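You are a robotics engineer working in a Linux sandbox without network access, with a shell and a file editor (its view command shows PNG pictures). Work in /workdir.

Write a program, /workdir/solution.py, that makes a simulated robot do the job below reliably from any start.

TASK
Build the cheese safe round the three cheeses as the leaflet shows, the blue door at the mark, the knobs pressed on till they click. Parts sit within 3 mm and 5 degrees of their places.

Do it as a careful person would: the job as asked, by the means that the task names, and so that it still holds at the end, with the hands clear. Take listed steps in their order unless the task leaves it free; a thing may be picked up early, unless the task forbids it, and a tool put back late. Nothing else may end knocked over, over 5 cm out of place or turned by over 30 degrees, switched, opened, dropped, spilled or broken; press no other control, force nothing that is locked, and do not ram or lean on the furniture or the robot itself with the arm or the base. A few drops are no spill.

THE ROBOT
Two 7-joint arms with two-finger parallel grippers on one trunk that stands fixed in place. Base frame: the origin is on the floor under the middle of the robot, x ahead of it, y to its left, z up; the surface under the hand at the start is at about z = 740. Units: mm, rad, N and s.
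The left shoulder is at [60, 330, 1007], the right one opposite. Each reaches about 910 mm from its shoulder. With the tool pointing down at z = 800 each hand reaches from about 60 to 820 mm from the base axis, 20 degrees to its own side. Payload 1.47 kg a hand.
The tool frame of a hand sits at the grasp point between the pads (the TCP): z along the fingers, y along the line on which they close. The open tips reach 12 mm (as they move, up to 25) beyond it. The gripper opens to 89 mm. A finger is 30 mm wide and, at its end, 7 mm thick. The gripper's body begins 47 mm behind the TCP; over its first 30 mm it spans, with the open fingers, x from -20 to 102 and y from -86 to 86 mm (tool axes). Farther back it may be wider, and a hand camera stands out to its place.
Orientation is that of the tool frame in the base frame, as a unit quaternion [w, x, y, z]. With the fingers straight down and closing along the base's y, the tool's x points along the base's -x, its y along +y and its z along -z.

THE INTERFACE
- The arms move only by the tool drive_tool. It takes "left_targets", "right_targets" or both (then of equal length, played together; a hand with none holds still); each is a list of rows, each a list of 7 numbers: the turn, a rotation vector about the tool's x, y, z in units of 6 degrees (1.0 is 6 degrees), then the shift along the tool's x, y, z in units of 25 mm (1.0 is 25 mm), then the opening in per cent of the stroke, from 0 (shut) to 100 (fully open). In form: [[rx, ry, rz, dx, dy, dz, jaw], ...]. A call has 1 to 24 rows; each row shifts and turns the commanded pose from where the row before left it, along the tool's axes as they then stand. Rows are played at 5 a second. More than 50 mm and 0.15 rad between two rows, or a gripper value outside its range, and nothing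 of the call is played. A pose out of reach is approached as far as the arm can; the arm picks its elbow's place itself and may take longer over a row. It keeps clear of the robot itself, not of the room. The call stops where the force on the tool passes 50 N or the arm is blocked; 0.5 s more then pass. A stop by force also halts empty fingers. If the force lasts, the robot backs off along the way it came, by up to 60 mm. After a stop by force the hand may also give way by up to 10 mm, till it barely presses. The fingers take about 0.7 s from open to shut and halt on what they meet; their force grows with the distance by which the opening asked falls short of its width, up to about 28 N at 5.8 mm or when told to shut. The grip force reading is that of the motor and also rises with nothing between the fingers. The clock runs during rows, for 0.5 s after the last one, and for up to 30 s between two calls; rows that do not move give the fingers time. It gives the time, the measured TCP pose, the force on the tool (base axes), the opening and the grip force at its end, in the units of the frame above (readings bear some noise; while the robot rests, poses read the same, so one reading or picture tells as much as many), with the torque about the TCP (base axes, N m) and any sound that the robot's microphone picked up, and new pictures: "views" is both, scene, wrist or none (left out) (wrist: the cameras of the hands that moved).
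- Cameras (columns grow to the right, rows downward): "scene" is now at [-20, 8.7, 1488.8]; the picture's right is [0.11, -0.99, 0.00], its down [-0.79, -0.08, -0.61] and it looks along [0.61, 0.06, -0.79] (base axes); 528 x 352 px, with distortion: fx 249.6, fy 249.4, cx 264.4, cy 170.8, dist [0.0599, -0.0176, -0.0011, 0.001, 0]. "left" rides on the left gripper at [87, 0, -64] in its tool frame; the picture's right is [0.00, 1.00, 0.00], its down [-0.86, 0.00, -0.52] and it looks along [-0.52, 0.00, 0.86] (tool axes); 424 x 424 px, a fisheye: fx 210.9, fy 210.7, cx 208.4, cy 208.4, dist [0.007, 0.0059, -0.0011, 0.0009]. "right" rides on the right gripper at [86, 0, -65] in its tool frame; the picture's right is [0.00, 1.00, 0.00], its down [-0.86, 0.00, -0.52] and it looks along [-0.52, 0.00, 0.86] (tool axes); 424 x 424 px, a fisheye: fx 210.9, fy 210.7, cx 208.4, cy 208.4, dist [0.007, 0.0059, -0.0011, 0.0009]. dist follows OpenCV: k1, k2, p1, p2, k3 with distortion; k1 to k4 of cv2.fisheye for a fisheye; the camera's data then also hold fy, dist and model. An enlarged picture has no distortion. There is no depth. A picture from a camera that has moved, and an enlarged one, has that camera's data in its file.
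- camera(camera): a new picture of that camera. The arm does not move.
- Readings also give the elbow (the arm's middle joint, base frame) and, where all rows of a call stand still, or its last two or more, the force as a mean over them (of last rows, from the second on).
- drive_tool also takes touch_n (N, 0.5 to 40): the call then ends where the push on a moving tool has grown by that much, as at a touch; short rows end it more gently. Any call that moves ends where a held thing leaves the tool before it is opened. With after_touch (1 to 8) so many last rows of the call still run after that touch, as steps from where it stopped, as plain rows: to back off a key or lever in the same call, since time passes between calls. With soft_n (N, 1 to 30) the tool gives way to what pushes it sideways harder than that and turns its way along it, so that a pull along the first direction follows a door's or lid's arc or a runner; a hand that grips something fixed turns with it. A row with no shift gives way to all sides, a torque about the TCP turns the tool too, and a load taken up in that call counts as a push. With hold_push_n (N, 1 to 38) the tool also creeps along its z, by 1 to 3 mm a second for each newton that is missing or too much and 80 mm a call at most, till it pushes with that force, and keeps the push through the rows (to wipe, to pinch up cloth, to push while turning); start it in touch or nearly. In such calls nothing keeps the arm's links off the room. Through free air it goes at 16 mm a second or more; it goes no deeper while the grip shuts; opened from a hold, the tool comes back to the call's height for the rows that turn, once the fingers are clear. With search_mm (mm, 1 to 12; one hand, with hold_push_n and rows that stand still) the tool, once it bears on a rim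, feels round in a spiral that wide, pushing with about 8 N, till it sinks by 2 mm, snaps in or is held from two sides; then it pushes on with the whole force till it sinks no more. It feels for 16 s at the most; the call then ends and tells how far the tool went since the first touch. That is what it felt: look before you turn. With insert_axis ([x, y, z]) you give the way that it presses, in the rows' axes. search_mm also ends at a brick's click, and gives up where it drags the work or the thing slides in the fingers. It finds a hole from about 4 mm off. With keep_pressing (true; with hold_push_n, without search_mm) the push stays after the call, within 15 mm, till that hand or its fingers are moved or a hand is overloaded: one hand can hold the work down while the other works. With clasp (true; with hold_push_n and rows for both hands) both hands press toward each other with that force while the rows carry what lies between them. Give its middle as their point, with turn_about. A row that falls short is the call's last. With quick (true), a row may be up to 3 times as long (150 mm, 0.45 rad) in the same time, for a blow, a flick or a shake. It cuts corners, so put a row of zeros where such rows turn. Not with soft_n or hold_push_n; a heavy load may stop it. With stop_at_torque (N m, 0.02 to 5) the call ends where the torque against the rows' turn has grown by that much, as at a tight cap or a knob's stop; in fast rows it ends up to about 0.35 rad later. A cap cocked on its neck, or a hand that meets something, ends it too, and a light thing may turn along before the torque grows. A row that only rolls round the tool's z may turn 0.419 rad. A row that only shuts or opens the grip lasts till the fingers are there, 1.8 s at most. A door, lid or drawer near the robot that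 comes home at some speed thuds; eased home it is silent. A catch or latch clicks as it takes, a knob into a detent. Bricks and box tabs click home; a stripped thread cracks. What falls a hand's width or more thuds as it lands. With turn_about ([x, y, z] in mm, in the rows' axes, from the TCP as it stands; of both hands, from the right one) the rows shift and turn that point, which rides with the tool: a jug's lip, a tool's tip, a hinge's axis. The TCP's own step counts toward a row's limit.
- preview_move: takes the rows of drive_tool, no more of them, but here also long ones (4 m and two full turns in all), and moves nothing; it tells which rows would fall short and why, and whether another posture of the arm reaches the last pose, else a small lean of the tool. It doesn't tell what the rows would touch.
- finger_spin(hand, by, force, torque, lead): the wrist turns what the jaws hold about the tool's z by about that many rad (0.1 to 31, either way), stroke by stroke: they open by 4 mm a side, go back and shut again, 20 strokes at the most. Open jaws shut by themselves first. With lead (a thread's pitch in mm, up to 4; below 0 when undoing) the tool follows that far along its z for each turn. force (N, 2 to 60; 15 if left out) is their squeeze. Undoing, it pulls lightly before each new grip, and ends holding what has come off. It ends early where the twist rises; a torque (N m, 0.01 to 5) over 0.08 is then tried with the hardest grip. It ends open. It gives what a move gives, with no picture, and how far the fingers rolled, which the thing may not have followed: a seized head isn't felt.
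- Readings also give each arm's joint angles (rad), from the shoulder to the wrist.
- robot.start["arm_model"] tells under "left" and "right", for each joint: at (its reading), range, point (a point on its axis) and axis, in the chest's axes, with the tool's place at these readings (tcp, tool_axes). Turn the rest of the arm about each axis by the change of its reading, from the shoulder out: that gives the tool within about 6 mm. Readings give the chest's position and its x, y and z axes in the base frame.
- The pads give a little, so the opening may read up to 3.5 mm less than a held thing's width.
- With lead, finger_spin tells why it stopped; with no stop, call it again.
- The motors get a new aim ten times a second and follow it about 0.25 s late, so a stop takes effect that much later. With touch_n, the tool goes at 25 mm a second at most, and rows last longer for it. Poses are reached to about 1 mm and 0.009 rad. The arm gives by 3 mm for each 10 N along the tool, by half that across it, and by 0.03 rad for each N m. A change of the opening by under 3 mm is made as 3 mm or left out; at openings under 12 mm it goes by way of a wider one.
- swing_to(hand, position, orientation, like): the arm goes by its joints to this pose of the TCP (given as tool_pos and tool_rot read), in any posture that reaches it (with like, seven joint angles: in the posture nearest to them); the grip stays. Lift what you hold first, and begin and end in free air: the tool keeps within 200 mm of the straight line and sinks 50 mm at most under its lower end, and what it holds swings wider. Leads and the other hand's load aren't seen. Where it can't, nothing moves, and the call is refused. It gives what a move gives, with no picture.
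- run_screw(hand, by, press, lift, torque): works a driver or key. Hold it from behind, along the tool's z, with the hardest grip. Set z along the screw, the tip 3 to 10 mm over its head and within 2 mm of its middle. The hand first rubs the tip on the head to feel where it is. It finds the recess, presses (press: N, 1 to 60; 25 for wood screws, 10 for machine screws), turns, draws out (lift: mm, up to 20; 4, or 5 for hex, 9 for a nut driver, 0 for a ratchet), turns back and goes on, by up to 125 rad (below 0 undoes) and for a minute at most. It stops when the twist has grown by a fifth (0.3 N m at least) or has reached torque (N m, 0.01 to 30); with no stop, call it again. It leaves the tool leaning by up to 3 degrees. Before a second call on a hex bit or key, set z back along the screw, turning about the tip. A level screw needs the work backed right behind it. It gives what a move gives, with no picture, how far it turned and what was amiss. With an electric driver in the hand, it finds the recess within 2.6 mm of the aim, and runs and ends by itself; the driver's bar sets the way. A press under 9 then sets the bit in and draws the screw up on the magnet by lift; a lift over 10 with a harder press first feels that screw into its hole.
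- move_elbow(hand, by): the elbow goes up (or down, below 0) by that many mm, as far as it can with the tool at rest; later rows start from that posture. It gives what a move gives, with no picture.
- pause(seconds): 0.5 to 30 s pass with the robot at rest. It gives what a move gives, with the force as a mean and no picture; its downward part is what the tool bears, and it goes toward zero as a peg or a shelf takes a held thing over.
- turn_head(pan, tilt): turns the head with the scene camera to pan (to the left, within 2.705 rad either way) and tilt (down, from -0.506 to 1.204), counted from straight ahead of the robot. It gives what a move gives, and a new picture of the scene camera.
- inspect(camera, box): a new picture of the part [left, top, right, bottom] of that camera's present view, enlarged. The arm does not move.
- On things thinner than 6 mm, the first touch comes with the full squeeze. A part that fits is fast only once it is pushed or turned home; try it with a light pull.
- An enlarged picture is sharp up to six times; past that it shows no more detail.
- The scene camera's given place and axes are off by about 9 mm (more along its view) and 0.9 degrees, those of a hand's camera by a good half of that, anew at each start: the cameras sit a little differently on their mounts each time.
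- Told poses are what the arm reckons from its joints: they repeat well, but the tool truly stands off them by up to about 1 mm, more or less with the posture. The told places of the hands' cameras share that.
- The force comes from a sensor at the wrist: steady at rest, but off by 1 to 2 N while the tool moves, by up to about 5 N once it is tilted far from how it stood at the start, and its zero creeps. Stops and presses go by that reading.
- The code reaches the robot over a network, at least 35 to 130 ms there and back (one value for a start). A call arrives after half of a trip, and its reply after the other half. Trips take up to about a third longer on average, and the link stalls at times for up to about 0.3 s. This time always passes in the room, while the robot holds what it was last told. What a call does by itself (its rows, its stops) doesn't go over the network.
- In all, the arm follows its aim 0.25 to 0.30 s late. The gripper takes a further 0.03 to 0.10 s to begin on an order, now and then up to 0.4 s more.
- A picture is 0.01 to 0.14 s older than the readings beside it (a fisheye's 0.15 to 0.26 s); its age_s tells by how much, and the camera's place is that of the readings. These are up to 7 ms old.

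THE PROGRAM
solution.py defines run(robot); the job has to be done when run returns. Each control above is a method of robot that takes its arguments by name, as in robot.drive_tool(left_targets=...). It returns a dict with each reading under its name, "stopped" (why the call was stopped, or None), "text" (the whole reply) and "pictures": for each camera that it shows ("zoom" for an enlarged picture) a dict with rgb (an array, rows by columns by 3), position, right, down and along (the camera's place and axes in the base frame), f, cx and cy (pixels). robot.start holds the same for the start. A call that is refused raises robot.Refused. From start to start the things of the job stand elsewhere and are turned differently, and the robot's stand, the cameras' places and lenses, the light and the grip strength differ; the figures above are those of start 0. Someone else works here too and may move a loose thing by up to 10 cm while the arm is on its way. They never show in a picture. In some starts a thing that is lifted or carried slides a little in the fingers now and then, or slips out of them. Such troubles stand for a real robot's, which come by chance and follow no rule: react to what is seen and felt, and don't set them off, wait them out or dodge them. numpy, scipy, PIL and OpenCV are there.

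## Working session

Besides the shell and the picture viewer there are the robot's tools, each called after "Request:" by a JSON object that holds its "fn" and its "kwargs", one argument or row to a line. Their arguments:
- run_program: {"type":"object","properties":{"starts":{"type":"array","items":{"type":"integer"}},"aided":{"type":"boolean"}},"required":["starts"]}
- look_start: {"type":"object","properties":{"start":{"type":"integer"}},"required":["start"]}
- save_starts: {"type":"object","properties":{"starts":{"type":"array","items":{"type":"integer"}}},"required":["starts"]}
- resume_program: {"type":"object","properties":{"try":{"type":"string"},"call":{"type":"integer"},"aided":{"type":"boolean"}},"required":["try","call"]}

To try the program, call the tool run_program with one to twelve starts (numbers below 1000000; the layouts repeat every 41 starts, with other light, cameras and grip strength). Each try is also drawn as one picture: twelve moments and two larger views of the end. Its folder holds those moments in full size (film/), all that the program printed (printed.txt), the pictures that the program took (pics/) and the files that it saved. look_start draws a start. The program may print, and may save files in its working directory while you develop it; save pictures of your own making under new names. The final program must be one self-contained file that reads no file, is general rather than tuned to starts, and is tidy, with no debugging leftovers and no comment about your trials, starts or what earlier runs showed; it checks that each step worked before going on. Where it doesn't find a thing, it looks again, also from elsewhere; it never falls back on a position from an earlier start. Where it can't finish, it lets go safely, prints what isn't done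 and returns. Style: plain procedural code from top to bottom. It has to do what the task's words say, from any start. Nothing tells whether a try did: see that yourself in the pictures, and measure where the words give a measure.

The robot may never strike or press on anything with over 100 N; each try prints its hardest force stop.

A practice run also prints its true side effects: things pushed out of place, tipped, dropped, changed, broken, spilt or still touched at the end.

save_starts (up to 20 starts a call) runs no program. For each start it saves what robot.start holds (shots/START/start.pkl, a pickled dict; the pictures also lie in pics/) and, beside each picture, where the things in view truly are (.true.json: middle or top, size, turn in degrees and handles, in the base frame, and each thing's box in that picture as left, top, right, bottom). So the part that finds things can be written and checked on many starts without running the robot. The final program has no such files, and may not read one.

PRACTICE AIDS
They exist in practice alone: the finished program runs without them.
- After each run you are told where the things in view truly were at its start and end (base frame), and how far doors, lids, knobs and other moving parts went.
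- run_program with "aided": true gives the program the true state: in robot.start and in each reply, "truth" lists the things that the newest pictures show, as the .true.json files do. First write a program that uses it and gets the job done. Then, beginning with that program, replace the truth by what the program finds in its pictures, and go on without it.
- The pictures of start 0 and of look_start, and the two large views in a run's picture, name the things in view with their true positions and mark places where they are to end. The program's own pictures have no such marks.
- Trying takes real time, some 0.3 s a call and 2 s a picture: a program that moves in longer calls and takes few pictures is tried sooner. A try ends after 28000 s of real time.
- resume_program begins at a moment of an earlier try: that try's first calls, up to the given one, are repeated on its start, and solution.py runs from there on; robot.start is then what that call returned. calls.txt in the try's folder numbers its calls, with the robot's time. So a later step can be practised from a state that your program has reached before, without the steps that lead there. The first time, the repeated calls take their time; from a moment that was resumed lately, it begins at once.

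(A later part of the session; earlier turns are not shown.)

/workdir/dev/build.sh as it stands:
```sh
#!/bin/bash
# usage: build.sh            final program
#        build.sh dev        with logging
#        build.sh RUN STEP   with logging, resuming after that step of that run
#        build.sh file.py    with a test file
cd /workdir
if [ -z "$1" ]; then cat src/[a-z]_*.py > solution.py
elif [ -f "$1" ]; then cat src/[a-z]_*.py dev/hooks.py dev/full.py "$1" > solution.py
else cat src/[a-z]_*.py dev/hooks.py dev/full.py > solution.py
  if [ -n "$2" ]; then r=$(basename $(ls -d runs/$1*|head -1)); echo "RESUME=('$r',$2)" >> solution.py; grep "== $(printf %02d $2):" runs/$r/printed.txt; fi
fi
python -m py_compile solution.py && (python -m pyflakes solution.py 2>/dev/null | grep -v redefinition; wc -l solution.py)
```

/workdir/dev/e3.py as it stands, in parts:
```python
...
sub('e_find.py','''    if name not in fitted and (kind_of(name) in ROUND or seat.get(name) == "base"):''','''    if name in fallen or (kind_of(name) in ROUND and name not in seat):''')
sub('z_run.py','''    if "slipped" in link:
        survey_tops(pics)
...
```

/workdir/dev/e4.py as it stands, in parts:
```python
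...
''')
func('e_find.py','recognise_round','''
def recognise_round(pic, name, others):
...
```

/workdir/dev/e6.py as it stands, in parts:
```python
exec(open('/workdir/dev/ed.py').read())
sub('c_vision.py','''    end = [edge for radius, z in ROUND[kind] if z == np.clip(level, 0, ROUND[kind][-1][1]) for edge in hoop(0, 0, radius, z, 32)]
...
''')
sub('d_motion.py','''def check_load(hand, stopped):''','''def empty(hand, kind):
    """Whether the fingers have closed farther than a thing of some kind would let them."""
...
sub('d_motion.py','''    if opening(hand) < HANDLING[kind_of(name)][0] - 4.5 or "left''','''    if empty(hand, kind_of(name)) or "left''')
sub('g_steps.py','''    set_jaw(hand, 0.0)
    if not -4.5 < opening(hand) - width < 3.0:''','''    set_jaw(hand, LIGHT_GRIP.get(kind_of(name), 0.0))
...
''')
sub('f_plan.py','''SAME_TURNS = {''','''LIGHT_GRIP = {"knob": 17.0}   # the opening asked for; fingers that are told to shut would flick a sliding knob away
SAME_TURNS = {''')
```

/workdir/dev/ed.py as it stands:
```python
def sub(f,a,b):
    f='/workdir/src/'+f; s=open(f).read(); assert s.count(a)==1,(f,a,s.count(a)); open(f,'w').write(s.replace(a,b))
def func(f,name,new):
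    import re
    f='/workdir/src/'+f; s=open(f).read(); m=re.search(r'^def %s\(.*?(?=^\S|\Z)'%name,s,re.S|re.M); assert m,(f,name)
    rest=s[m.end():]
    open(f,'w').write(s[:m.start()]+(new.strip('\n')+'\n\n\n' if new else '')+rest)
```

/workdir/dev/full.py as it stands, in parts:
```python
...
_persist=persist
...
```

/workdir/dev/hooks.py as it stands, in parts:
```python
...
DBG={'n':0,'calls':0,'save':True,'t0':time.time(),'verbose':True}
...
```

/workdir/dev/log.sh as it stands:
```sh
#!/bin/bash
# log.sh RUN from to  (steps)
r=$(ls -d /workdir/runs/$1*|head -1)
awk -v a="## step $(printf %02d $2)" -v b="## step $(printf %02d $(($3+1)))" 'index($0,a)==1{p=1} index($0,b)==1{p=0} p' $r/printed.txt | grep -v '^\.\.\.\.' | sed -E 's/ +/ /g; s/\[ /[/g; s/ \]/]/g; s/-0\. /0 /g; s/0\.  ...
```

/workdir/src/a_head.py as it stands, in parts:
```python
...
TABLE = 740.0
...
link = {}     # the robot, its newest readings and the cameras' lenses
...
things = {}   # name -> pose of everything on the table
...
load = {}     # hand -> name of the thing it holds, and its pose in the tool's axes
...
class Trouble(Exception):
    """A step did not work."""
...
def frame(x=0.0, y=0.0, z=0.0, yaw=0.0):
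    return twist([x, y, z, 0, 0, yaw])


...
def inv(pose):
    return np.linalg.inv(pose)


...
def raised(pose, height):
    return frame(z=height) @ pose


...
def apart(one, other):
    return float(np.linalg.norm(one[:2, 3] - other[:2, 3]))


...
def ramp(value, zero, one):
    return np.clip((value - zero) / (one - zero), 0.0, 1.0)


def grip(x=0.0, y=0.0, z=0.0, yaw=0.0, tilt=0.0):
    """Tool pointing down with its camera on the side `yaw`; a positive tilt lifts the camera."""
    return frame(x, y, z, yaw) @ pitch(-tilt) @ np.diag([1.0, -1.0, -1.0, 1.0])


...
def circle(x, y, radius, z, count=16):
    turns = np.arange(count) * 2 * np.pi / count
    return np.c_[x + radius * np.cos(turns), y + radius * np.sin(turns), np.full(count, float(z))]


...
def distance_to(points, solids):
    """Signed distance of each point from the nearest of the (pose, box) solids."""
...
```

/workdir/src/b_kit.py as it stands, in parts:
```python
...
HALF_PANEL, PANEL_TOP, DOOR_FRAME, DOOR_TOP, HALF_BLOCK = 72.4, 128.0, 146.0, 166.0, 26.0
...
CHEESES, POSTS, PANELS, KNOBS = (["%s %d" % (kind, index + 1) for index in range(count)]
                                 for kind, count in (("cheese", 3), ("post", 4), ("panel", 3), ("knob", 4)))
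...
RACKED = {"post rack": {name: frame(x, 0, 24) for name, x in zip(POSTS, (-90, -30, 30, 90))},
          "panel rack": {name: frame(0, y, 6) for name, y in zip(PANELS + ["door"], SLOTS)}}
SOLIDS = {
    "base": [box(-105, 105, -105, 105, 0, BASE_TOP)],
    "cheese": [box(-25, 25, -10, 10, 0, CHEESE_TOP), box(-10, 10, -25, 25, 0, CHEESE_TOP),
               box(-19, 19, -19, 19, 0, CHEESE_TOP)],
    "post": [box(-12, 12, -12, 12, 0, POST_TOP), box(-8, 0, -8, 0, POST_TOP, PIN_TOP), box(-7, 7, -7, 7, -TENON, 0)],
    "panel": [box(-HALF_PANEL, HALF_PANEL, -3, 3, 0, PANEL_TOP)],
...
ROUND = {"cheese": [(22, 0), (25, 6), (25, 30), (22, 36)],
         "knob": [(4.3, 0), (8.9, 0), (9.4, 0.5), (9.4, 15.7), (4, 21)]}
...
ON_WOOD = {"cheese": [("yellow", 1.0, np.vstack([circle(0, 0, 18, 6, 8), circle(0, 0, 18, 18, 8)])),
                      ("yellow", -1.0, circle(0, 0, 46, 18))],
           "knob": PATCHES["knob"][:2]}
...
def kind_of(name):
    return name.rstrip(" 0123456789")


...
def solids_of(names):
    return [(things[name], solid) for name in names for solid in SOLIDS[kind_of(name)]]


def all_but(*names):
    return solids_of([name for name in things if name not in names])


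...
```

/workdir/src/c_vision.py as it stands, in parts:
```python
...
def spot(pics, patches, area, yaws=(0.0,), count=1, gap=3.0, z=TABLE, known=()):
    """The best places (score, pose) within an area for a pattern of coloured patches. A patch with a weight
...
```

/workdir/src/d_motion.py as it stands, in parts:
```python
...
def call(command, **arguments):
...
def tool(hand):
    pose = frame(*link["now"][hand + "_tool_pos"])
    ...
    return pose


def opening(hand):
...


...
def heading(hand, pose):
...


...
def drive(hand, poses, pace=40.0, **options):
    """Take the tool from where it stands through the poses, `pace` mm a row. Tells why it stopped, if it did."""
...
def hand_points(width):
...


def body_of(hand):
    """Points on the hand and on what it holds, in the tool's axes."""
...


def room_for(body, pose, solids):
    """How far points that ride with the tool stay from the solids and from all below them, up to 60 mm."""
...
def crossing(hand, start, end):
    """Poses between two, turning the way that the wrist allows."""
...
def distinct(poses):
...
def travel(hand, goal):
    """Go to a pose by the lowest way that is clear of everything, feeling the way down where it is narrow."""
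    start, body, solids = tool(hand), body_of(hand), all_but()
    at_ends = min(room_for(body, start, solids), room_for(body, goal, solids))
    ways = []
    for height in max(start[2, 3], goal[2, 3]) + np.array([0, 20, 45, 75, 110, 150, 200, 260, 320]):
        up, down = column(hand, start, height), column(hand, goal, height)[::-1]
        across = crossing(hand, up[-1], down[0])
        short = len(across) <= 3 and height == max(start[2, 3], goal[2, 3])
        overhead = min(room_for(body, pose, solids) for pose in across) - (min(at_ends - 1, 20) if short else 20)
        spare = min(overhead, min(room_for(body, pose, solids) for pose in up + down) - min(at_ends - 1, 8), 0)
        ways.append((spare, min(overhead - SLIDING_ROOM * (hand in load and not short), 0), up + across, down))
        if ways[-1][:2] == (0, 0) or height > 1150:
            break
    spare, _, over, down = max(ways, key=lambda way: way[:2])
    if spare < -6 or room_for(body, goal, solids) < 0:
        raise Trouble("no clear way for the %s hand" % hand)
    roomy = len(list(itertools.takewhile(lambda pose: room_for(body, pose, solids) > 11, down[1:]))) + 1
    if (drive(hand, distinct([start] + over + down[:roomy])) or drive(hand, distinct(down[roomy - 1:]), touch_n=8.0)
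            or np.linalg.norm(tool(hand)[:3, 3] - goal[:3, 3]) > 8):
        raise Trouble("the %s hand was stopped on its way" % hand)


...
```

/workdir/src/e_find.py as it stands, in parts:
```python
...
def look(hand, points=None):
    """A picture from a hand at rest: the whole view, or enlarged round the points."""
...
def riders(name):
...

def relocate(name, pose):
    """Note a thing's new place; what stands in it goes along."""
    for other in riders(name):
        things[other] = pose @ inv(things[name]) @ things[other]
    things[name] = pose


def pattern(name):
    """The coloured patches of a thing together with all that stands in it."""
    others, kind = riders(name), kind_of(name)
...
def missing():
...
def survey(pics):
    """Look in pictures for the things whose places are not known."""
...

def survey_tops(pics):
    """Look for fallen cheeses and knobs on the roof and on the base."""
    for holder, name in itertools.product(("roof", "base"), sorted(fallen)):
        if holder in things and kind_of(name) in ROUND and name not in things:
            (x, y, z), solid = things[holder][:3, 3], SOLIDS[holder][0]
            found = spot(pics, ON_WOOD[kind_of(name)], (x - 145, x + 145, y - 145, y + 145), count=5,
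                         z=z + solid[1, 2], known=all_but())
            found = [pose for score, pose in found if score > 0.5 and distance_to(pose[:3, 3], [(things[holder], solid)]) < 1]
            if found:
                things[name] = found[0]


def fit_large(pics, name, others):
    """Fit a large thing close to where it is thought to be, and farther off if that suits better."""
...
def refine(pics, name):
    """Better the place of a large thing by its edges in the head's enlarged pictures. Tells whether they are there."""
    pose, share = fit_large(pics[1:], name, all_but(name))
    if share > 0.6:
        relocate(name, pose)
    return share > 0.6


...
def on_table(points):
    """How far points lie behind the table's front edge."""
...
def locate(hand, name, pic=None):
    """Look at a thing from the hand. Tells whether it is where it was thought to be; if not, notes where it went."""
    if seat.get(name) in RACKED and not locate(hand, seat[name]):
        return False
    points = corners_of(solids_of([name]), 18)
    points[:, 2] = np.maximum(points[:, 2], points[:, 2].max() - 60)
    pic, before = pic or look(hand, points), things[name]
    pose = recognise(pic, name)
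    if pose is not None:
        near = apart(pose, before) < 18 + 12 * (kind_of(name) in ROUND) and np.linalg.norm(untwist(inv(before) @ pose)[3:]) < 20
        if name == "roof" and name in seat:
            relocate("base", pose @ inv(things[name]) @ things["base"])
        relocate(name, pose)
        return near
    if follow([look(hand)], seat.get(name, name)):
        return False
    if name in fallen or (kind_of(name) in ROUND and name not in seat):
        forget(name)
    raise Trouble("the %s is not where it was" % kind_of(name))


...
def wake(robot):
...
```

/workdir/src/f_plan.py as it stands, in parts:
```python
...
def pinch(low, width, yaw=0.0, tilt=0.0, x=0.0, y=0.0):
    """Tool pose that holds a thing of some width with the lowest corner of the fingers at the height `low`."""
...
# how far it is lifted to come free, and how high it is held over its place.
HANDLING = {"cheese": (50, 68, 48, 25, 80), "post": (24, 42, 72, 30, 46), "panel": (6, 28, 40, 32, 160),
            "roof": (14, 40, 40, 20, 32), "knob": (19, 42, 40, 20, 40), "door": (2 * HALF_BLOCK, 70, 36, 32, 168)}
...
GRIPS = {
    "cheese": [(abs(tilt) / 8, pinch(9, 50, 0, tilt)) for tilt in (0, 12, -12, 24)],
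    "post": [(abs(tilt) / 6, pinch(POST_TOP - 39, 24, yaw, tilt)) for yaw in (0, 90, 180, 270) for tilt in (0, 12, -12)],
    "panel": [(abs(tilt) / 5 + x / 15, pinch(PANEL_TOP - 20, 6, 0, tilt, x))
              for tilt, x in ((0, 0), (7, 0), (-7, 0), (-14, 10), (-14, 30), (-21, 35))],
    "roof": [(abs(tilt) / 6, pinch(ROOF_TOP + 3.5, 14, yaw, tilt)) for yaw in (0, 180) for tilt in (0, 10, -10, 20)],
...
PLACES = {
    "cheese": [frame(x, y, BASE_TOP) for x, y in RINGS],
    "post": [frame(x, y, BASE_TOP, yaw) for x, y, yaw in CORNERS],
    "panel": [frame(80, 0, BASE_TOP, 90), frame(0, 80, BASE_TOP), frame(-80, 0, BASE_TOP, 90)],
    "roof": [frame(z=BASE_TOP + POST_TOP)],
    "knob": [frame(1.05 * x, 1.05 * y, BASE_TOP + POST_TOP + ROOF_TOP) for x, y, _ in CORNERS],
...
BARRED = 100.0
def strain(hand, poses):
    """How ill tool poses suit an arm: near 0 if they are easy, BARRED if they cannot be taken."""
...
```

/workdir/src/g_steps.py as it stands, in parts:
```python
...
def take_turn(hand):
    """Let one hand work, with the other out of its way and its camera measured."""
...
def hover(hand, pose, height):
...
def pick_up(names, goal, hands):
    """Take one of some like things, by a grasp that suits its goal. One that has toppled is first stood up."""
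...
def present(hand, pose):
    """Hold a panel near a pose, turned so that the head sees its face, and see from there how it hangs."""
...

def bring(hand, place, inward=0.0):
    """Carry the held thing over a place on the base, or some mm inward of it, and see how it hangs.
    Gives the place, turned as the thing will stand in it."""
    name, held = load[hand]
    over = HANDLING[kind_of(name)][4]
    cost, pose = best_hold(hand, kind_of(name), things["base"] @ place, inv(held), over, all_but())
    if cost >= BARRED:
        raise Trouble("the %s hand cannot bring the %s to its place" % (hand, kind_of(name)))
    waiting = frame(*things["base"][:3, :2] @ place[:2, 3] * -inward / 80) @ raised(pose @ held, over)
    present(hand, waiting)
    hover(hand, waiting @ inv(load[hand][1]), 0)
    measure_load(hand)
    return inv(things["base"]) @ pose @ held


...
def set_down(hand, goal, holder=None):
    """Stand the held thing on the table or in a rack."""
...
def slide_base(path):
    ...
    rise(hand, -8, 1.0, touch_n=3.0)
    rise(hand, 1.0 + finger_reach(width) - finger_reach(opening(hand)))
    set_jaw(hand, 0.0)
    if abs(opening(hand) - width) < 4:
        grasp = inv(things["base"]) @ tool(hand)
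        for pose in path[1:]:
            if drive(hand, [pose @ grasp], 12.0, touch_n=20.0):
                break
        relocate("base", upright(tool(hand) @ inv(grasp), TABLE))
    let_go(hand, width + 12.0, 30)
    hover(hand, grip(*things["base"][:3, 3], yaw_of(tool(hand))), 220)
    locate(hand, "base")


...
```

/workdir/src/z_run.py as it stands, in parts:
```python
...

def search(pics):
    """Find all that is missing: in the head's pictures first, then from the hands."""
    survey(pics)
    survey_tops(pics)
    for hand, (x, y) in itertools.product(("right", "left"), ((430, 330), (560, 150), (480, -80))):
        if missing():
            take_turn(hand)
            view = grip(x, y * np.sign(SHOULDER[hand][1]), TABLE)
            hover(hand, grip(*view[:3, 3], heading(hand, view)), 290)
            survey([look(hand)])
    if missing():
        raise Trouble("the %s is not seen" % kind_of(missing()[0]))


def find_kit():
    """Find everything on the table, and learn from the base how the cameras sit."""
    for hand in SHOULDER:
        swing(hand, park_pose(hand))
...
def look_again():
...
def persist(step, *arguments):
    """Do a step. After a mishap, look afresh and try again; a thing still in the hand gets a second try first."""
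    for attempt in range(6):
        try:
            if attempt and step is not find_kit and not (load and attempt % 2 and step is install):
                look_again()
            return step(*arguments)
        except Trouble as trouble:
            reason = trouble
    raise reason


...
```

```bash
cd /workdir; grep -h "slid \[" runs/037_start*/printed.txt | sed -E 's/.*slid \[ *//; s/\].*//' | awk '{printf "%.0f/%.0f ", $1,$3}'; echo; cat > /tmp/e.py <<'EOF'
exec(open('/workdir/dev/ed.py').read())
func('e_find.py','relocate','''
def relocate(name, pose):
    """Note a thing's new place; what stands in it goes along. Once the roof is on, it stands for the whole safe."""
    if name == "roof" and name in seat:
        name, pose = "base", pose @ inv(things[name]) @ things["base"]
    for other in riders(name):
        things[other] = pose @ inv(things[name]) @ things[other]
    things[name] = pose
''')
sub('e_find.py','''        if name == "roof" and name in seat:
            relocate("base", pose @ inv(things[name]) @ things["base"])
        relocate(name, pose)
        return near''','''        relocate(name, pose)
        return near''')
sub('e_find.py','''    pose, share = fit_large(pics[1:], name, all_but(name))
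''','''    name = top_of_safe() if name == "base" else name
    pose, share = fit_large(pics[1:], name, all_but(name))
''')
func('e_find.py','survey_tops','''
def top_of_safe():
    return "roof" if "roof" in seat else "base"


def survey_tops(pics):
    """Look for fallen cheeses and knobs on the roof and on the open base."""
    for holder, name in itertools.product(sorted({"roof", top_of_safe()}), sorted(fallen)):
        if holder in things and kind_of(name) in ROUND and name not in things:
            (x, y, z), solid = things[holder][:3, 3], SOLIDS[holder][0]
            found = spot(pics, ON_WOOD[kind_of(name)], (x - 145, x + 145, y - 145, y + 145), count=5,
                         z=z + solid[1, 2], known=all_but())
            found = [pose for score, pose in found if score > 0.5 and distance_to(pose[:3, 3], [(things[holder], solid)]) < 1]
            if found:
                things[name] = found[0]
''')
func('z_run.py','search','''
def search(pics):
    """Find all that is missing: in the head's pictures first, then from the hands, also behind the safe."""
    survey(pics)
    survey_tops(pics)
    x, y = things["base"][:2, 3]
    for hand, side in (("right", -1), ("left", 1)):
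        for view in ((x + 90, y + 60 * side), (430, 330 * side), (560, 150 * side), (480, -80 * side)):
            if missing():
                take_turn(hand)
                hover(hand, grip(*view, TABLE, heading(hand, grip(*view, TABLE))), 290)
                pics = [look(hand)]
                survey(pics)
                survey_tops(pics)
    if missing():
        raise Trouble("the %s is not seen" % kind_of(missing()[0]))
''')
sub('z_run.py','for attempt in range(6):','for attempt in range(9):')
sub('d_motion.py','''    if (drive(hand, distinct([start] + over + down[:roomy])) or drive(hand, distinct(down[roomy - 1:]), touch_n=8.0)
''','''    pace = 25.0 if hand in load and load[hand][0] in KNOBS else 40.0
    if (drive(hand, distinct([start] + over + down[:roomy]), pace) or drive(hand, distinct(down[roomy - 1:]), touch_n=8.0)
''')
sub('g_steps.py','''def bring(hand, place, inward=0.0):''','''def keep_low(hand, pose):
    """Carry a knob close over the table to the foot of the safe, well behind the table's edge, to lift it only there.
    If it fell from a height, it would roll far."""
    start, body, safe = tool(hand), body_of(hand), solids_of(["base"] + riders("base"))
    if load[hand][0] not in KNOBS or start[2, 3] > TABLE + 100:
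        return
    feet = [frame(*offset) @ pose for radius in (80, 110, 150, 200, 260)
            for offset in circle(0, 0, radius, start[2, 3] - pose[2, 3], 24)]
    for foot in sorted(feet, key=lambda at: apart(at, pose) + 1.5 * max(150 - on_table(at[:3, 3]), 0)):
        if (strain(hand, foot) < BARRED and room_for(body, foot, all_but()) > 20
                and all(room_for(body, step, safe) > 20 for step in crossing(hand, start, foot))):
            return travel(hand, foot)


def bring(hand, place, inward=0.0):''')
sub('g_steps.py','''    present(hand, waiting)
    hover(hand, waiting @ inv(load[hand][1]), 0)''','''    present(hand, waiting)
    keep_low(hand, waiting @ inv(held))
    hover(hand, waiting @ inv(load[hand][1]), 0)''')
EOF
python /tmp/e.py; grep -n "def put_roof" -A12 src/g_steps.py | head -3
```

```text
0/-1 -0/-0 0/-0 1/-1 0/-1 0/-0 1/-1 0/-1 0/-1 0/-1 0/-1 0/-1 -0/-0 -0/-1 -0/0 -0/0 -0/-0 -0/0 -0/-0 -1/-0 -1/0 -0/0 -1/0 -0/-0 -0/-0 -1/-2 0/-0 0/-0 0/-1 0/-1 -0/-0 0/-1 0/-0 -0/-0 -0/-0 -0/-0 0/-1 0/-0 0/-0 -0/-0 -0/-0 -0/-0 -0/-1 -0/-0 -0/-1 0/-1 -0/0 -0/-2 0/-0 1/-0 -0/0 0/-3 0/-0 
310:def put_roof(hand, place):
311-    bring(hand, place)
312-    pins = np.array([apply(things[post_at(things["base"] @ corner)], (*PIN, 0)) for corner in PLACES["post"]])
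```

```bash
cd /workdir; grep -l "slipped" runs/0[23][0-3]*/printed.txt runs/02*/printed.txt | sort -u | while read f; do echo $f; grep "slipped" $f | grep TROUBLE | cut -c1-170; done; grep -h "slid \[" runs/03[1-3]*/printed.txt | grep -v edge | sed -E 's/.*#[0-9]+ ([a-z]+).*slid \[ */\1 /; s/\].*merit//' | awk '{d=sqrt($2*$2+$3*$3+$4*$4); n[$1]++; if(d>3.5||$6>2||$6<-2) s[$1]=s[$1] sprintf(" %.0f/%.0f/%.0f",$2,$4,$6)} END{for(k in n) print k,n[k],s[k]}'
```

```text
runs/032_start0/printed.txt
!! [514] t=785.5 TROUBLE ('the knob slipped out of the fingers',) in check_load < drive < travel < hover < bring < put_knob
runs/033_start15/printed.txt
!! [47] t=98.8 TROUBLE ('the knob slipped out of the fingers',) in check_load < drive < settle < g < set_in < set_down
!! [481] t=775.2 TROUBLE ('the knob slipped out of the fingers',) in check_load < drive < travel < hover < bring < put_knob
runs/033_start16/printed.txt
!! [344] t=535.4 TROUBLE ('the roof slipped out of the fingers',) in check_load < drive < travel < hover < bring < put_roof
runs/033_start18/printed.txt
!! [430] t=699.8 TROUBLE ('the knob slipped out of the fingers',) in check_load < drive < travel < hover < bring < put_knob
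cheese 40 
panel 35  -1/7/1 -1/1/2 17/2/-0 -14/1/0
knob 84  -3/1/0
roof 10  0/5/-0
post 44  -2/3/-0 -1/30/1 -1/16/0
door 7 
```

```bash
cd /workdir; W=200 dev/log.sh 033_start16 14 14 | head -50
```

```text
## step 14 install roof
 [336] grasp cost 2.0 right roof at [532.87 -232.88 740.] tilt 0
 [339] fit#140 roof d[0.12 -1.03 0.35 -0.01 0.01 -0.01] share 1.00 at [533.9 -232.76 740.35] 89.6
 [339] fit#141 roof d[0.12 -1.03 0.34 -0.01 0.01 -0.01] share 1.00 at [533.9 -232.76 740.34] 89.6
 [342] set_jaw t=532.9 ['right', 0.0] -> pos [533.4 -233.6 777.4] F [0 0 -0.3] w 14.1 g 27.8 
 [344] drive_tool t=535.4 stopped=stopped in row 4 (right hand): the held thing left the tool; the commanded pose is now the measured one []
!! [344] t=535.4 TROUBLE ('the roof slipped out of the fingers',) in check_load < drive < travel < hover < bring < put_roof
 [354] fit#142 base d[0.78 -0.13 -0.1 -0.02 0.01 -0.45] share 1.00 at [500.15 93.84 739.9] 96.5
 [354] fit#143 base d[0.78 -0.13 -0.09 -0.02 0.01 -0.45] share 1.00 at [500.15 93.84 739.91] 96.5
 [354] fit#144 roof d[-0.31 -2.06 0.35 -0.04 0.04 -0.06] share 0.93 at [535.96 -233.08 740.35] 89.6
 [354] fit#145 roof d[-0.31 -2.06 0.36 -0.04 0.04 -0.06] share 0.93 at [535.95 -233.08 740.36] 89.6
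 [354] fit#146 post rack d[0.42 0.85 -0.24 0 -0.03 -0.04] share 0.97 at [349.03 369.63 739.76] -83.5
 [354] fit#147 post rack d[0.42 0.85 -0.24 0 -0.03 -0.04] share 0.97 at [349.03 369.63 739.76] -83.5
 [354] fit#148 panel rack d[0.26 0.56 0.09 0.06 -0.04 -0.01] share 1.00 at [533.42 336.56 740.09] -89.9
 [354] fit#149 panel rack d[0.26 0.56 0.1 0.06 -0.04 -0.01] share 1.00 at [533.42 336.56 740.1] -89.9
 [354] grasp cost 2.6 right roof at [535.96 -233.08 740.] tilt 0
 [357] fit#150 roof d[0.36 -1.01 0.44 0.01 -0.03 -0.01] share 1.00 at [536.97 -232.73 740.44] 89.6
 [357] fit#151 roof d[0.36 -1.01 0.44 0.01 -0.03 -0.01] share 1.00 at [536.97 -232.73 740.44] 89.6
 [360] set_jaw t=557.2 ['right', 0.0] -> pos [537.4 -232.8 777.4] F [-1.2 -0.6 0.2] w 14.1 g 28.0 
 [365] hand#152 roof slid [0.23 -0.77 4.67 -0.15 -0.02 0.15] merit 0.89 
 [366] settle t=569.6 ['right'] -> pos [499.7 94.7 966.9] F [-0.4 0.1 -2.5] w 14.1 g 27.9 miss [0.14 -0.14 0.17] rot [0.08 0.06 -0.04]
 [367] lower t=571.8 ['right', 10.0] -> 0.23 pos [500.4 94.5 942.3] F [0.1 -1. 4.6] w 14.1 g 28.0 
 [368] set_jaw t=573.4 ['right', 40.0] -> pos [500.3 94.4 942.4] F [-0.4 0 0.] w 39.6 g 0.1 
 [372] fit#153 roof d[-0.52 0.11 0.42 0 -0.03 -0.08] share 0.99 at [500.46 94.18 900.42] 95.9
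 [372] fit#154 roof d[-0.52 0.11 0.42 0 -0.03 -0.08] share 0.99 at [500.46 94.18 900.42] 95.9
== 14: call 372 t=577.2 real 867 q [0.49 0.69 0.66]
```

```bash
cd /workdir; grep -n "slid \[" runs/02[4-9]*/printed.txt runs/03[0-3]*/printed.txt | grep -v edge | sed -E 's/ +/ /g' | awk '{s=$0; sub(/.*slid \[ */,"",s); split(s,a," "); d=sqrt(a[1]^2+a[2]^2+a[3]^2); if(d>3||a[5]>1.5||a[5]<-1.5) print}' | cut -c1-170; grep -c "slid \[" runs/02[4-9]*/printed.txt | tr '\n' ' '; grep -h "left the tool" runs/02*/printed.txt runs/01*/printed.txt | cut -c1-150
```

```text
runs/032_start0/printed.txt:242: [352] head#133 panel 2 slid [-1.81 -0.12 2.64 -0.02 0.25 0.12] merit 0.99 truth-belief [ 0.84 0.11 -2.12]
runs/032_start7/printed.txt:221: [324] head#121 panel 1 slid [-1.37 0.02 6.87 0.33 1.15 0.25] merit 0.97 truth-belief [ 0.02 -0.09 -0.23]
runs/032_start9/printed.txt:49: [51] hand#35 knob 1 slid [-3.19 -0.8 1.25 -0.07 0. -0.05] merit 0.95 truth-belief [1.82 1.36 1.62]
runs/033_start12/printed.txt:56: [59] hand#37 knob 3 slid [-2.75 -1.08 1.14 0.37 0. 0.04] merit 0.86 
runs/033_start16/printed.txt:122: [146] hand#73 post 1 slid [-1.71 -0.16 3.39 -0.16 -0.12 0.13] merit 0.86 
runs/033_start16/printed.txt:271: [365] hand#152 roof slid [ 0.23 -0.77 4.67 -0.15 -0.02 0.15] merit 0.89 
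runs/033_start16/printed.txt:298: [404] hand#160 knob 3 slid [-3.18 -1.17 0.51 -0.89 -0. 0.02] merit 0.75 
runs/033_start17/printed.txt:80: [118] hand#45 cheese 3 slid [-0.42 0.21 3.28 0.13 -0. -0.21] merit 0.83 
runs/033_start18/printed.txt:125: [160] hand#76 post 1 slid [-1.48 -0.24 30.21 0.12 0.61 -0.67] merit 0.82 
runs/033_start18/printed.txt:157: [206] hand#93 post 4 slid [-0.6 -0.65 16.21 -0.54 0.37 0.34] merit 0.86 
runs/033_start18/printed.txt:233: [319] head#130 panel 3 slid [-0.65 0.91 1.36 0.05 2.28 0.15] merit 0.95 
runs/033_start19/printed.txt:209: [286] head#119 panel 2 slid [16.59 0.71 2.42 0.32 -0.15 -0. ] merit 0.83 
runs/033_start19/printed.txt:235: [339] head#131 panel 2 slid [-13.98 -0.67 0.61 -0.06 0.03 -0.01] merit 0.82 
runs/024_start0/printed.txt:0 runs/024_start4/printed.txt:0 runs/025_start0/printed.txt:0 runs/026_start0/printed.txt:0 runs/026_start4/printed.txt:0 runs/027_start4/printed.txt:0 runs/028_start0/printed.txt:0 runs/028_start4/printed.txt:0 runs/028_start7/printed.txt:0 runs/028_start9/printed.txt:0 runs/029_start7/printed.txt:0   [300] drive_tool t=461.0 stopped=stopped in row 3 (right hand): the held thing left the tool; the commanded pose is now the measured one []
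```

```bash
cd /workdir; sed -n 119,130p runs/033_start18/printed.txt | sed -E 's/ +/ /g' | cut -c1-190;  sed -n 153,160p runs/033_start18/printed.txt | sed -E 's/ +/ /g' | cut -c1-190; f=$(grep -l "left the tool" runs/02*/printed.txt); echo $f; grep -B8 -A4 "left the tool" $f | sed -E 's/ +/ /g' | cut -c1-190; ls runs/033_start18 | grep -v "fit\|held\|state"; sed -n 155,162p runs/033_start18/calls.txt | cut -c1-200
```

```text
 [147] fit#72 base d[-2.96 4.08 -1.44 0.46 -0.46 1.17] share 0.99 at [541.85 69.85 748.56] -78.8
 [147] adjust t=249.3 ['left', 0.0] -> True pos [530.7 75.2 984.9] F [0. 0.1 0.4] w 41.6 g 0.0 [ 1.49 -3.75 7.56 -0.06 -0.54 -0.35] [539.79 70.07] -78.84
 [150] fit#73 post rack d[ 0.57 0.28 -0.34 0. 0. -0.03] share 1.00 at [375.49 360.19 739.66] -83.5
 [150] fit#74 post rack d[ 0.57 0.28 -0.34 0. 0. -0.03] share 1.00 at [375.49 360.2 739.66] -83.5
 [152] fit#75 post d[-0.08 -0.1 0. 0. 0. 0.19] share 1.00 at [365.15 449.68 764. ] -83.3
 [155] set_jaw t=262.5 ['left', 0.0] -> pos [365.6 450.3 880.3] F [0.2 0.2 0.4] w 24.1 g 28.2 
 [160] hand#76 post 1 slid [-1.48 -0.24 30.21 0.12 0.61 -0.67] merit 0.82 
 [162] fit#77 base d[-0.19 0.2 -0.01 -0. 0. -0.02] share 1.00 at [539.95 70.29 739.99] -78.9
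 [162] fit#78 base d[-0.19 0.2 -0.01 -0. 0. -0.02] share 1.00 at [539.95 70.29 739.99] -78.9
 [163] settle t=279.6 ['left'] -> pos [633.2 4.7 936.2] F [ 0.1 0. -0.1] w 24.1 g 28.3 miss [-0.17 -0.39 0.3 ] rot [ 0.07 -0.13 -0.09]
 [164] lower t=281.5 ['left', 8.0] -> -0.31 pos [633.3 4.9 916.2] F [-0.6 0.6 4.5] w 24.1 g 28.2 
 [165] set_jaw t=283.0 ['left', 42.0] -> pos [633.2 4.9 916.1] F [0.1 0. 0.4] w 42.4 g 0.0 
 [197] fit#90 post rack d[ 0.16 -0.1 -0.39 0. 0. 0.01] share 0.99 at [375.37 360.69 739.61] -83.3
 [197] fit#91 post rack d[ 0.16 -0.1 -0.39 0. 0. 0.01] share 0.99 at [375.37 360.69 739.61] -83.3
 [199] fit#92 post d[-0. -0.06 0. 0. 0. -0.18] share 1.00 at [386.01 271.44 764. ] 6.6
 [202] set_jaw t=338.5 ['left', 0.0] -> pos [385.7 272. 879.5] F [-0.2 0.4 0.6] w 24.1 g 27.7 
 [206] hand#93 post 4 slid [-0.6 -0.65 16.21 -0.54 0.37 0.34] merit 0.86 
 [208] fit#94 base d[-0.19 0.25 -0.07 0. 0. -0.01] share 0.98 at [539.77 70.2 739.93] -78.8
 [208] fit#95 base d[-0.18 0.25 -0.07 0. 0. -0.01] share 0.98 at [539.77 70.2 739.93] -78.8
 [210] settle t=351.4 ['left'] -> pos [475.4 -23.3 921.9] F [0.1 0.3 0.1] w 24.1 g 27.9 miss [ 0.1 -0.21 -0.2 ] rot [-0.27 -0.13 0.06]

calls.txt
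film
film.png
follow099.pkl
follow445.pkl
follow480.pkl
follow507.pkl
pics
printed.txt
solution.py
survey009.pkl
survey439.pkl
survey455.pkl
survey516.pkl
survey547.pkl
survey572.pkl
survey581.pkl
survey590.pkl
155 262.5 s drive_tool
156 264.0 s drive_tool
157 270.0 s drive_tool
158 272.8 s drive_tool
159 274.0 s pause
160 274.1 s inspect
161 278.5 s pause
162 278.6 s inspect
```

```bash
cd /workdir; f=$(grep -l "left the tool" runs/01*/printed.txt runs/02*/printed.txt runs/03[01]*/printed.txt); echo $f; for g in $f; do grep -B7 -A3 "left the tool" $g | sed -E 's/ +/ /g' | cut -c1-190; done; ls runs/033_start12/film | head -20; cat runs/033_start12/pics/*_left.json 2>/dev/null | head -0; python - <<'EOF'
import json
for t in json.load(open('/workdir/shots/0/pics/000_scene.true.json'))['things']: print({k:v for k,v in t.items() if k!='box'})
EOF
```

```text
runs/017_start1/printed.txt
 [299] set_jaw t=459.6 ['right', 0.0] -> pos [581.7 166. 957.4] F [ 0.3 -0.1 6. ] w 0.0 g 19.1 
spare -22.258893683423253
 [300] drive_tool t=461.0 stopped=stopped in row 3 (right hand): the held thing left the tool; the commanded pose is now the measured one []
touch 22.27652441163218 [-0.1 0.1 -0.1]
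Traceback (most recent call last):
00_0s.png
01_53s.png
02_75s.png
03_108s.png
04_163s.png
05_204s.png
06_283s.png
07_353s.png
08_494s.png
09_677s.png
10_751s.png
11_840s.png
{'name': 'cheese safe base', 'centre': [722.0, -12.0, 757.0], 'size': [210.0, 210.0, 35.0], 'yaw': 105.0, 'tilt': 0, 'foot_top_z': [740.0, 775.0]}
{'name': 'small round cheese', 'centre': [464.0, -150.0, 758.0], 'size': [50.0, 50.0, 36.0], 'yaw': 167.0, 'tilt': 0, 'foot_top_z': [740.0, 776.0]}
{'name': 'small round cheese', 'centre': [502.0, -291.0, 758.0], 'size': [50.0, 50.0, 36.0], 'yaw': -84.0, 'tilt': 0, 'foot_top_z': [740.0, 776.0]}
{'name': 'small round cheese', 'centre': [472.0, -370.0, 758.0], 'size': [50.0, 50.0, 36.0], 'yaw': -168.0, 'tilt': 0, 'foot_top_z': [740.0, 776.0]}
{'name': 'grooved post', 'centre': [523.0, 276.0, 831.0], 'size': [24.0, 24.0, 167.0], 'yaw': -91.0, 'tilt': 0, 'foot_top_z': [748.0, 915.0]}
{'name': 'grooved post', 'centre': [522.0, 216.0, 831.0], 'size': [24.0, 24.0, 167.0], 'yaw': -91.0, 'tilt': 0, 'foot_top_z': [748.0, 915.0]}
{'name': 'grooved post', 'centre': [521.0, 156.0, 831.0], 'size': [24.0, 24.0, 167.0], 'yaw': 89.0, 'tilt': 0, 'foot_top_z': [748.0, 915.0]}
{'name': 'grooved post', 'centre': [520.0, 96.0, 831.0], 'size': [24.0, 24.0, 167.0], 'yaw': -1.0, 'tilt': 0, 'foot_top_z': [748.0, 915.0]}
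{'name': 'gauze panel', 'centre': [688.0, 324.0, 810.0], 'size': [145.0, 6.0, 128.0], 'yaw': -127.0, 'tilt': 0, 'foot_top_z': [746.0, 874.0]}
{'name': 'gauze panel', 'centre': [722.0, 299.0, 810.0], 'size': [145.0, 6.0, 128.0], 'yaw': -127.0, 'tilt': 0, 'foot_top_z': [746.0, 874.0]}
{'name': 'gauze panel', 'centre': [755.0, 273.0, 810.0], 'size': [145.0, 6.0, 128.0], 'yaw': -127.0, 'tilt': 0, 'foot_top_z': [746.0, 874.0]}
{'name': 'sliding door panel', 'centre': [790.0, 247.0, 829.0], 'size': [145.0, 14.0, 166.0], 'yaw': -127.0, 'tilt': 1, 'foot_top_z': [746.0, 912.0]}
{'name': 'cheese safe roof', 'centre': [755.0, -371.0, 757.0], 'size': [210.0, 210.0, 34.0], 'yaw': -164.0, 'tilt': 0, 'foot_top_z': [740.0, 774.0]}
{'name': 'post knob', 'centre': [538.0, -17.0, 750.0], 'size': [19.0, 19.0, 21.0], 'yaw': 158.0, 'tilt': 0, 'foot_top_z': [740.0, 761.0]}
{'name': 'post knob', 'centre': [433.0, 140.0, 750.0], 'size': [19.0, 19.0, 21.0], 'yaw': 163.0, 'tilt': 0, 'foot_top_z': [740.0, 761.0]}
{'name': 'post knob', 'centre': [539.0, -70.0, 750.0], 'size': [19.0, 19.0, 21.0], 'yaw': 62.0, 'tilt': 0, 'foot_top_z': [740.0, 761.0]}
```

```bash
cd /workdir; cat > dev/t17.py <<'EOF'
exec(open('/workdir/dev/off.py').read())
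things['panel rack']=frame(z=TABLE)
for n,p in RACKED['panel rack'].items(): things[n]=things['panel rack']@p
for wide in (28,22,18):
    body=hand_points(wide)
    print('opening',wide)
    for d in (16,20,24,28,32,36):
        print(' depth',d,[ (x,round(room_for(body,things['panel 3']@pinch(PANEL_TOP-d,6,0,t,x),all_but('panel 3')),1)) for x,t in((0,0),(20,0),(35,0),(42,0),(-42,0),(48,0),(30,-14),(20,14),(20,20))], 'p2',round(room_for(body,things['panel 2']@pinch(PANEL_TOP-d,6,0,0,0),all_but('panel 2')),1))
EOF
python dev/t17.py; grep -h "grasp cost.*panel\|grasp cost.*door" runs/033*/printed.txt | sed -E 's/ +/ /g' | awk '{print $4,$6,$7,$NF}' | tr '\n' ';'; grep -h "set_jaw.*left', 0.0.*w [567]\." runs/033_start1[23]/printed.txt | cut -c1-150
```

```text
opening 28
 depth 16 [(0, -1.0), (20, -1.0), (35, -1.0), (42, 2.0), (-42, 2.0), (48, 8.0), (30, -0.4), (20, -1.0), (20, -1.0)] p2 13.0
 depth 20 [(0, -2.0), (20, -2.0), (35, -1.0), (42, 2.0), (-42, 2.0), (48, 8.0), (30, -0.4), (20, -2.5), (20, -3.0)] p2 10.2
 depth 24 [(0, -3.0), (20, -3.0), (35, -1.0), (42, 2.0), (-42, 2.0), (48, 5.0), (30, -0.4), (20, -3.0), (20, -3.0)] p2 8.6
 depth 28 [(0, -3.0), (20, -3.0), (35, -1.0), (42, 2.0), (-42, 2.0), (48, 3.0), (30, -0.4), (20, -3.0), (20, -3.8)] p2 8.3
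 depth 32 [(0, -3.8), (20, -3.8), (35, -1.0), (42, 2.0), (-42, 2.0), (48, 3.0), (30, -0.4), (20, -3.8), (20, -3.8)] p2 8.3
 depth 36 [(0, -3.8), (20, -3.8), (35, -1.0), (42, -0.3), (-42, -0.3), (48, -0.3), (30, -0.4), (20, -3.8), (20, -4.8)] p2 8.3
opening 22
 depth 16 [(0, 1.8), (20, 1.8), (35, 1.8), (42, 2.8), (-42, 2.8), (48, 8.2), (30, 2.0), (20, 1.3), (20, 0.1)] p2 14.1
 depth 20 [(0, -0.5), (20, -0.5), (35, -0.5), (42, 2.8), (-42, 2.8), (48, 8.2), (30, 2.0), (20, -0.5), (20, -0.5)] p2 11.7
 depth 24 [(0, -0.5), (20, -0.5), (35, -0.5), (42, 2.8), (-42, 2.8), (48, 7.1), (30, 2.0), (20, -0.5), (20, -0.5)] p2 10.3
 depth 28 [(0, -2.2), (20, -2.2), (35, -1.0), (42, 2.8), (-42, 2.8), (48, 6.0), (30, 2.0), (20, -2.9), (20, -4.4)] p2 10.2
 depth 32 [(0, -5.5), (20, -5.5), (35, -1.0), (42, 2.8), (-42, 2.8), (48, 3.7), (30, 2.0), (20, -5.5), (20, -5.5)] p2 10.2
 depth 36 [(0, -5.5), (20, -5.5), (35, -1.0), (42, -0.3), (-42, -0.3), (48, -0.3), (30, 2.0), (20, -5.5), (20, -5.5)] p2 10.2
opening 18
 depth 16 [(0, 1.7), (20, 1.7), (35, 1.7), (42, 4.5), (-42, 4.5), (48, 8.9), (30, 4.0), (20, 1.3), (20, 0.1)] p2 15.0
 depth 20 [(0, -2.0), (20, -2.0), (35, -1.0), (42, 4.5), (-42, 4.5), (48, 8.9), (30, 4.0), (20, -2.0), (20, -2.0)] p2 12.8
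 depth 24 [(0, -2.0), (20, -2.0), (35, -1.0), (42, 4.5), (-42, 4.5), (48, 8.8), (30, 4.0), (20, -2.0), (20, -2.0)] p2 11.5
 depth 28 [(0, -2.3), (20, -2.3), (35, -1.0), (42, 4.5), (-42, 4.5), (48, 7.7), (30, 4.0), (20, -3.0), (20, -4.4)] p2 11.4
 depth 32 [(0, -6.3), (20, -6.3), (35, -1.0), (42, 3.7), (-42, 3.7), (48, 3.7), (30, 4.0), (20, -6.7), (20, -6.7)] p2 11.4
 depth 36 [(0, -6.7), (20, -6.7), (35, -1.0), (42, -0.3), (-42, -0.3), (48, -0.3), (30, 2.4), (20, -6.7), (20, -6.7)] p2 11.4
2.7 panel 1 0;3.9 panel 2 0;12.9 panel 3 21;7.8 door at 16;2.4 panel 1 0;3.8 panel 2 0;14.1 panel 3 21;6.6 door at 8;2.0 panel 1 0;3.5 panel 2 0;13.2 panel 3 21;7.1 door at 8;2.0 panel 1 0;3.5 panel 2 0;12.4 panel 3 21;2.2 panel 1 0;3.6 panel 2 0;12.0 panel 3 21;4.9 door at 0;1.8 panel 1 0;3.4 panel 2 0;12.3 panel 3 21;5.6 door at 0;1.6 panel 1 0;3.3 panel 2 0;12.5 panel 3 21;1.7 panel 1 0;3.3 panel 2 0;12.1 panel 3 21;5.5 door at 0;  [279] set_jaw t=462.8 ['left', 0.0] ->  pos [647.5 379.9 878.4] F [-0.3  0.3 -0.3] w 5.9 g 26.4 
  [310] set_jaw t=508.7 ['left', 0.0] ->  pos [688.6 370.6 879.6] F [ 0.2  0.9 -0.1] w 5.9 g 25.5 
  [342] set_jaw t=557.4 ['left', 0.0] ->  pos [720.6 319.5 883.1] F [-0.6  0.1  0.4] w 5.9 g 25.0 
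  [291] set_jaw t=457.1 ['left', 0.0] ->  pos [606.  312.  878.9] F [ 0.1 -0.5  0.2] w 6.0 g 20.9 
  [329] set_jaw t=505.3 ['left', 0.0] ->  pos [647.  302.5 878.2] F [ 0.3 -0.5 -0.6] w 6.0 g 21.1 
  [364] set_jaw t=555.5 ['left', 0.0] ->  pos [696.5 331.6 882.6] F [ 0.3 -0.6 -0.1] w 6.0 g 21.4 
```

```bash
cd /workdir; cat > /tmp/e.py <<'EOF'
exec(open('/workdir/dev/ed.py').read())
sub('f_plan.py','''    "panel": [(abs(tilt) / 5 + x / 15, pinch(PANEL_TOP - 20, 6, 0, tilt, x))
              for tilt, x in ((0, 0), (7, 0), (-7, 0), (-14, 10), (-14, 30), (-21, 35))],''',
'''    "panel": [(abs(tilt) / 5 + x / 15 + (38 - depth) / 4, pinch(PANEL_TOP - depth, 6, 0, tilt, x)) for depth in (38, 30, 20)
              for tilt, x in ((0, 0), (7, 0), (-7, 0), (-14, 10), (0, 46), (-7, 42), (-14, 36), (-21, 35))],''')
sub('f_plan.py','"panel": (6, 28, 40, 32, 160)','"panel": (6, 22, 56, 32, 160)')
EOF
python /tmp/e.py; cat > dev/t17.py <<'EOF'
exec(open('/workdir/dev/off.py').read())
things['panel rack']=frame(z=TABLE)
for n,p in RACKED['panel rack'].items(): things[n]=things['panel rack']@p
body=hand_points(22)
safe=[(p,s) for p in PLACES['post'] for s in SOLIDS['post']]+[(PLACES['panel'][0],SOLIDS['panel'][0]),(PLACES['panel'][2],SOLIDS['panel'][0])]
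for c,g in GRIPS['panel']:
    r=room_for(body,things['panel 3']@g,all_but('panel 3')); r2=room_for(body,PLACES['panel'][1]@g,safe)
    print(round(c,1),g[:3,3],round(np.degrees(np.arccos(-g[2,2]))),'rack',round(r,1),'safe',round(r2,1),'sum',round(c+4*ramp(r,16,2)+4*ramp(r2,16,2)+100*(min(r,r2)<2),1))
EOF
python dev/t17.py
```

```text
0.0 [  0.     0.   114.71] 0 rack -5.5 safe 13.7 sum 104.7
1.4 [ -2.04   0.   116.36] 7 rack -5.5 safe 25.8 sum 105.4
1.4 [  2.04   0.   116.36] 7 rack -5.5 safe 5.3 sum 108.5
3.5 [ 14.04   0.   117.61] 14 rack -5.5 safe 8.0 sum 109.8
3.1 [ 46.     0.   114.71] 0 rack -2.3 safe 7.0 sum 109.6
4.2 [ 44.04   0.   116.36] 7 rack 2.6 safe 8.0 sum 10.3
5.2 [ 40.04   0.   117.61] 14 rack 3.5 safe 6.9 sum 11.4
6.5 [ 40.99   0.   118.45] 21 rack 3.5 safe 2.4 sum 14.0
2.0 [  0.     0.   122.71] 0 rack -4.2 safe 21.7 sum 106.0
3.4 [ -2.04   0.   124.36] 7 rack -4.1 safe 33.6 sum 107.4
3.4 [  2.04   0.   124.36] 7 rack -4.1 safe 13.1 sum 108.2
5.5 [ 14.04   0.   125.61] 14 rack -2.5 safe 9.8 sum 111.2
5.1 [ 46.     0.   122.71] 0 rack 5.7 safe 7.0 sum 10.6
6.2 [ 44.04   0.   124.36] 7 rack 6.0 safe 8.1 sum 11.3
7.2 [ 40.04   0.   125.61] 14 rack 5.9 safe 11.2 sum 11.4
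8.5 [ 40.99   0.   126.45] 21 rack 6.0 safe 9.8 sum 13.2
4.5 [  0.     0.   132.71] 0 rack -0.5 safe 31.7 sum 108.5
5.9 [ -2.04   0.   134.36] 7 rack -0.5 safe 43.5 sum 109.9
5.9 [  2.04   0.   134.36] 7 rack -0.5 safe 23.0 sum 109.9
8.0 [ 14.04   0.   135.61] 14 rack -0.3 safe 17.6 sum 112.0
7.6 [ 46.     0.   132.71] 0 rack 6.3 safe 7.0 sum 12.9
8.7 [ 44.04   0.   134.36] 7 rack 7.0 safe 9.4 sum 13.1
9.7 [ 40.04   0.   135.61] 14 rack 5.9 safe 14.1 sum 13.1
11.0 [ 40.99   0.   136.45] 21 rack 7.9 safe 13.6 sum 14.0
```

```bash
cd /workdir; cat > dev/x_sheet.py <<'EOF'

# ---- sheet carry test
DBG['save']=False
fit=_fit
def run(robot):
    wake(robot); _persist(find_kit); i=0; events=0; gone=set()
    while link['now']['time_s']<900 and len(gone)<3:
        name=['panel 1','door','panel 3','roof'][i%4]; i+=1
        if name in gone or name not in things: continue
        try:
            hand='right' if name=='roof' else 'left'
            if name=='roof' and i%8: continue
            hand=pick_up([name],None,(hand,))
            p=tool(hand); print('@@ carry',i,name,'t',link['now']['time_s'],'w',opening(hand),'g',link['now'][hand+'_gripper_force'],'held',inv(load[hand][1])[:3,3])
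            for k in range(3): drive(hand,[raised(p,h) for h in (45,85,45,85,45,85,45,85,45)])
            set_down(hand,*link['taken from'])
        except Trouble as t:
            print('@@ trouble',name,t,'t',link['now']['time_s'],'w',opening(hand))
            call('pause',seconds=2); r=call('camera',camera='scene')
            print('@@   ',[(x['name'][:5],np.round(x['centre']).astype(int).tolist(),x['tilt']) for x in r.get('truth',[]) if 'panel' in x['name'] or 'roof' in x['name']])
            if 'no hand' in str(t) or ('slipped' in str(t) and name!='roof'): gone.add(name)
            try: look_again()
            except Trouble as t: print('@@ lost',t); break
        except Exception: traceback.print_exc(file=__import__('sys').stdout); break
    print(('.'*999+'\n')*3,'carries',i)
EOF
dev/build.sh dev/x_sheet.py
```

```text
1855 solution.py
```

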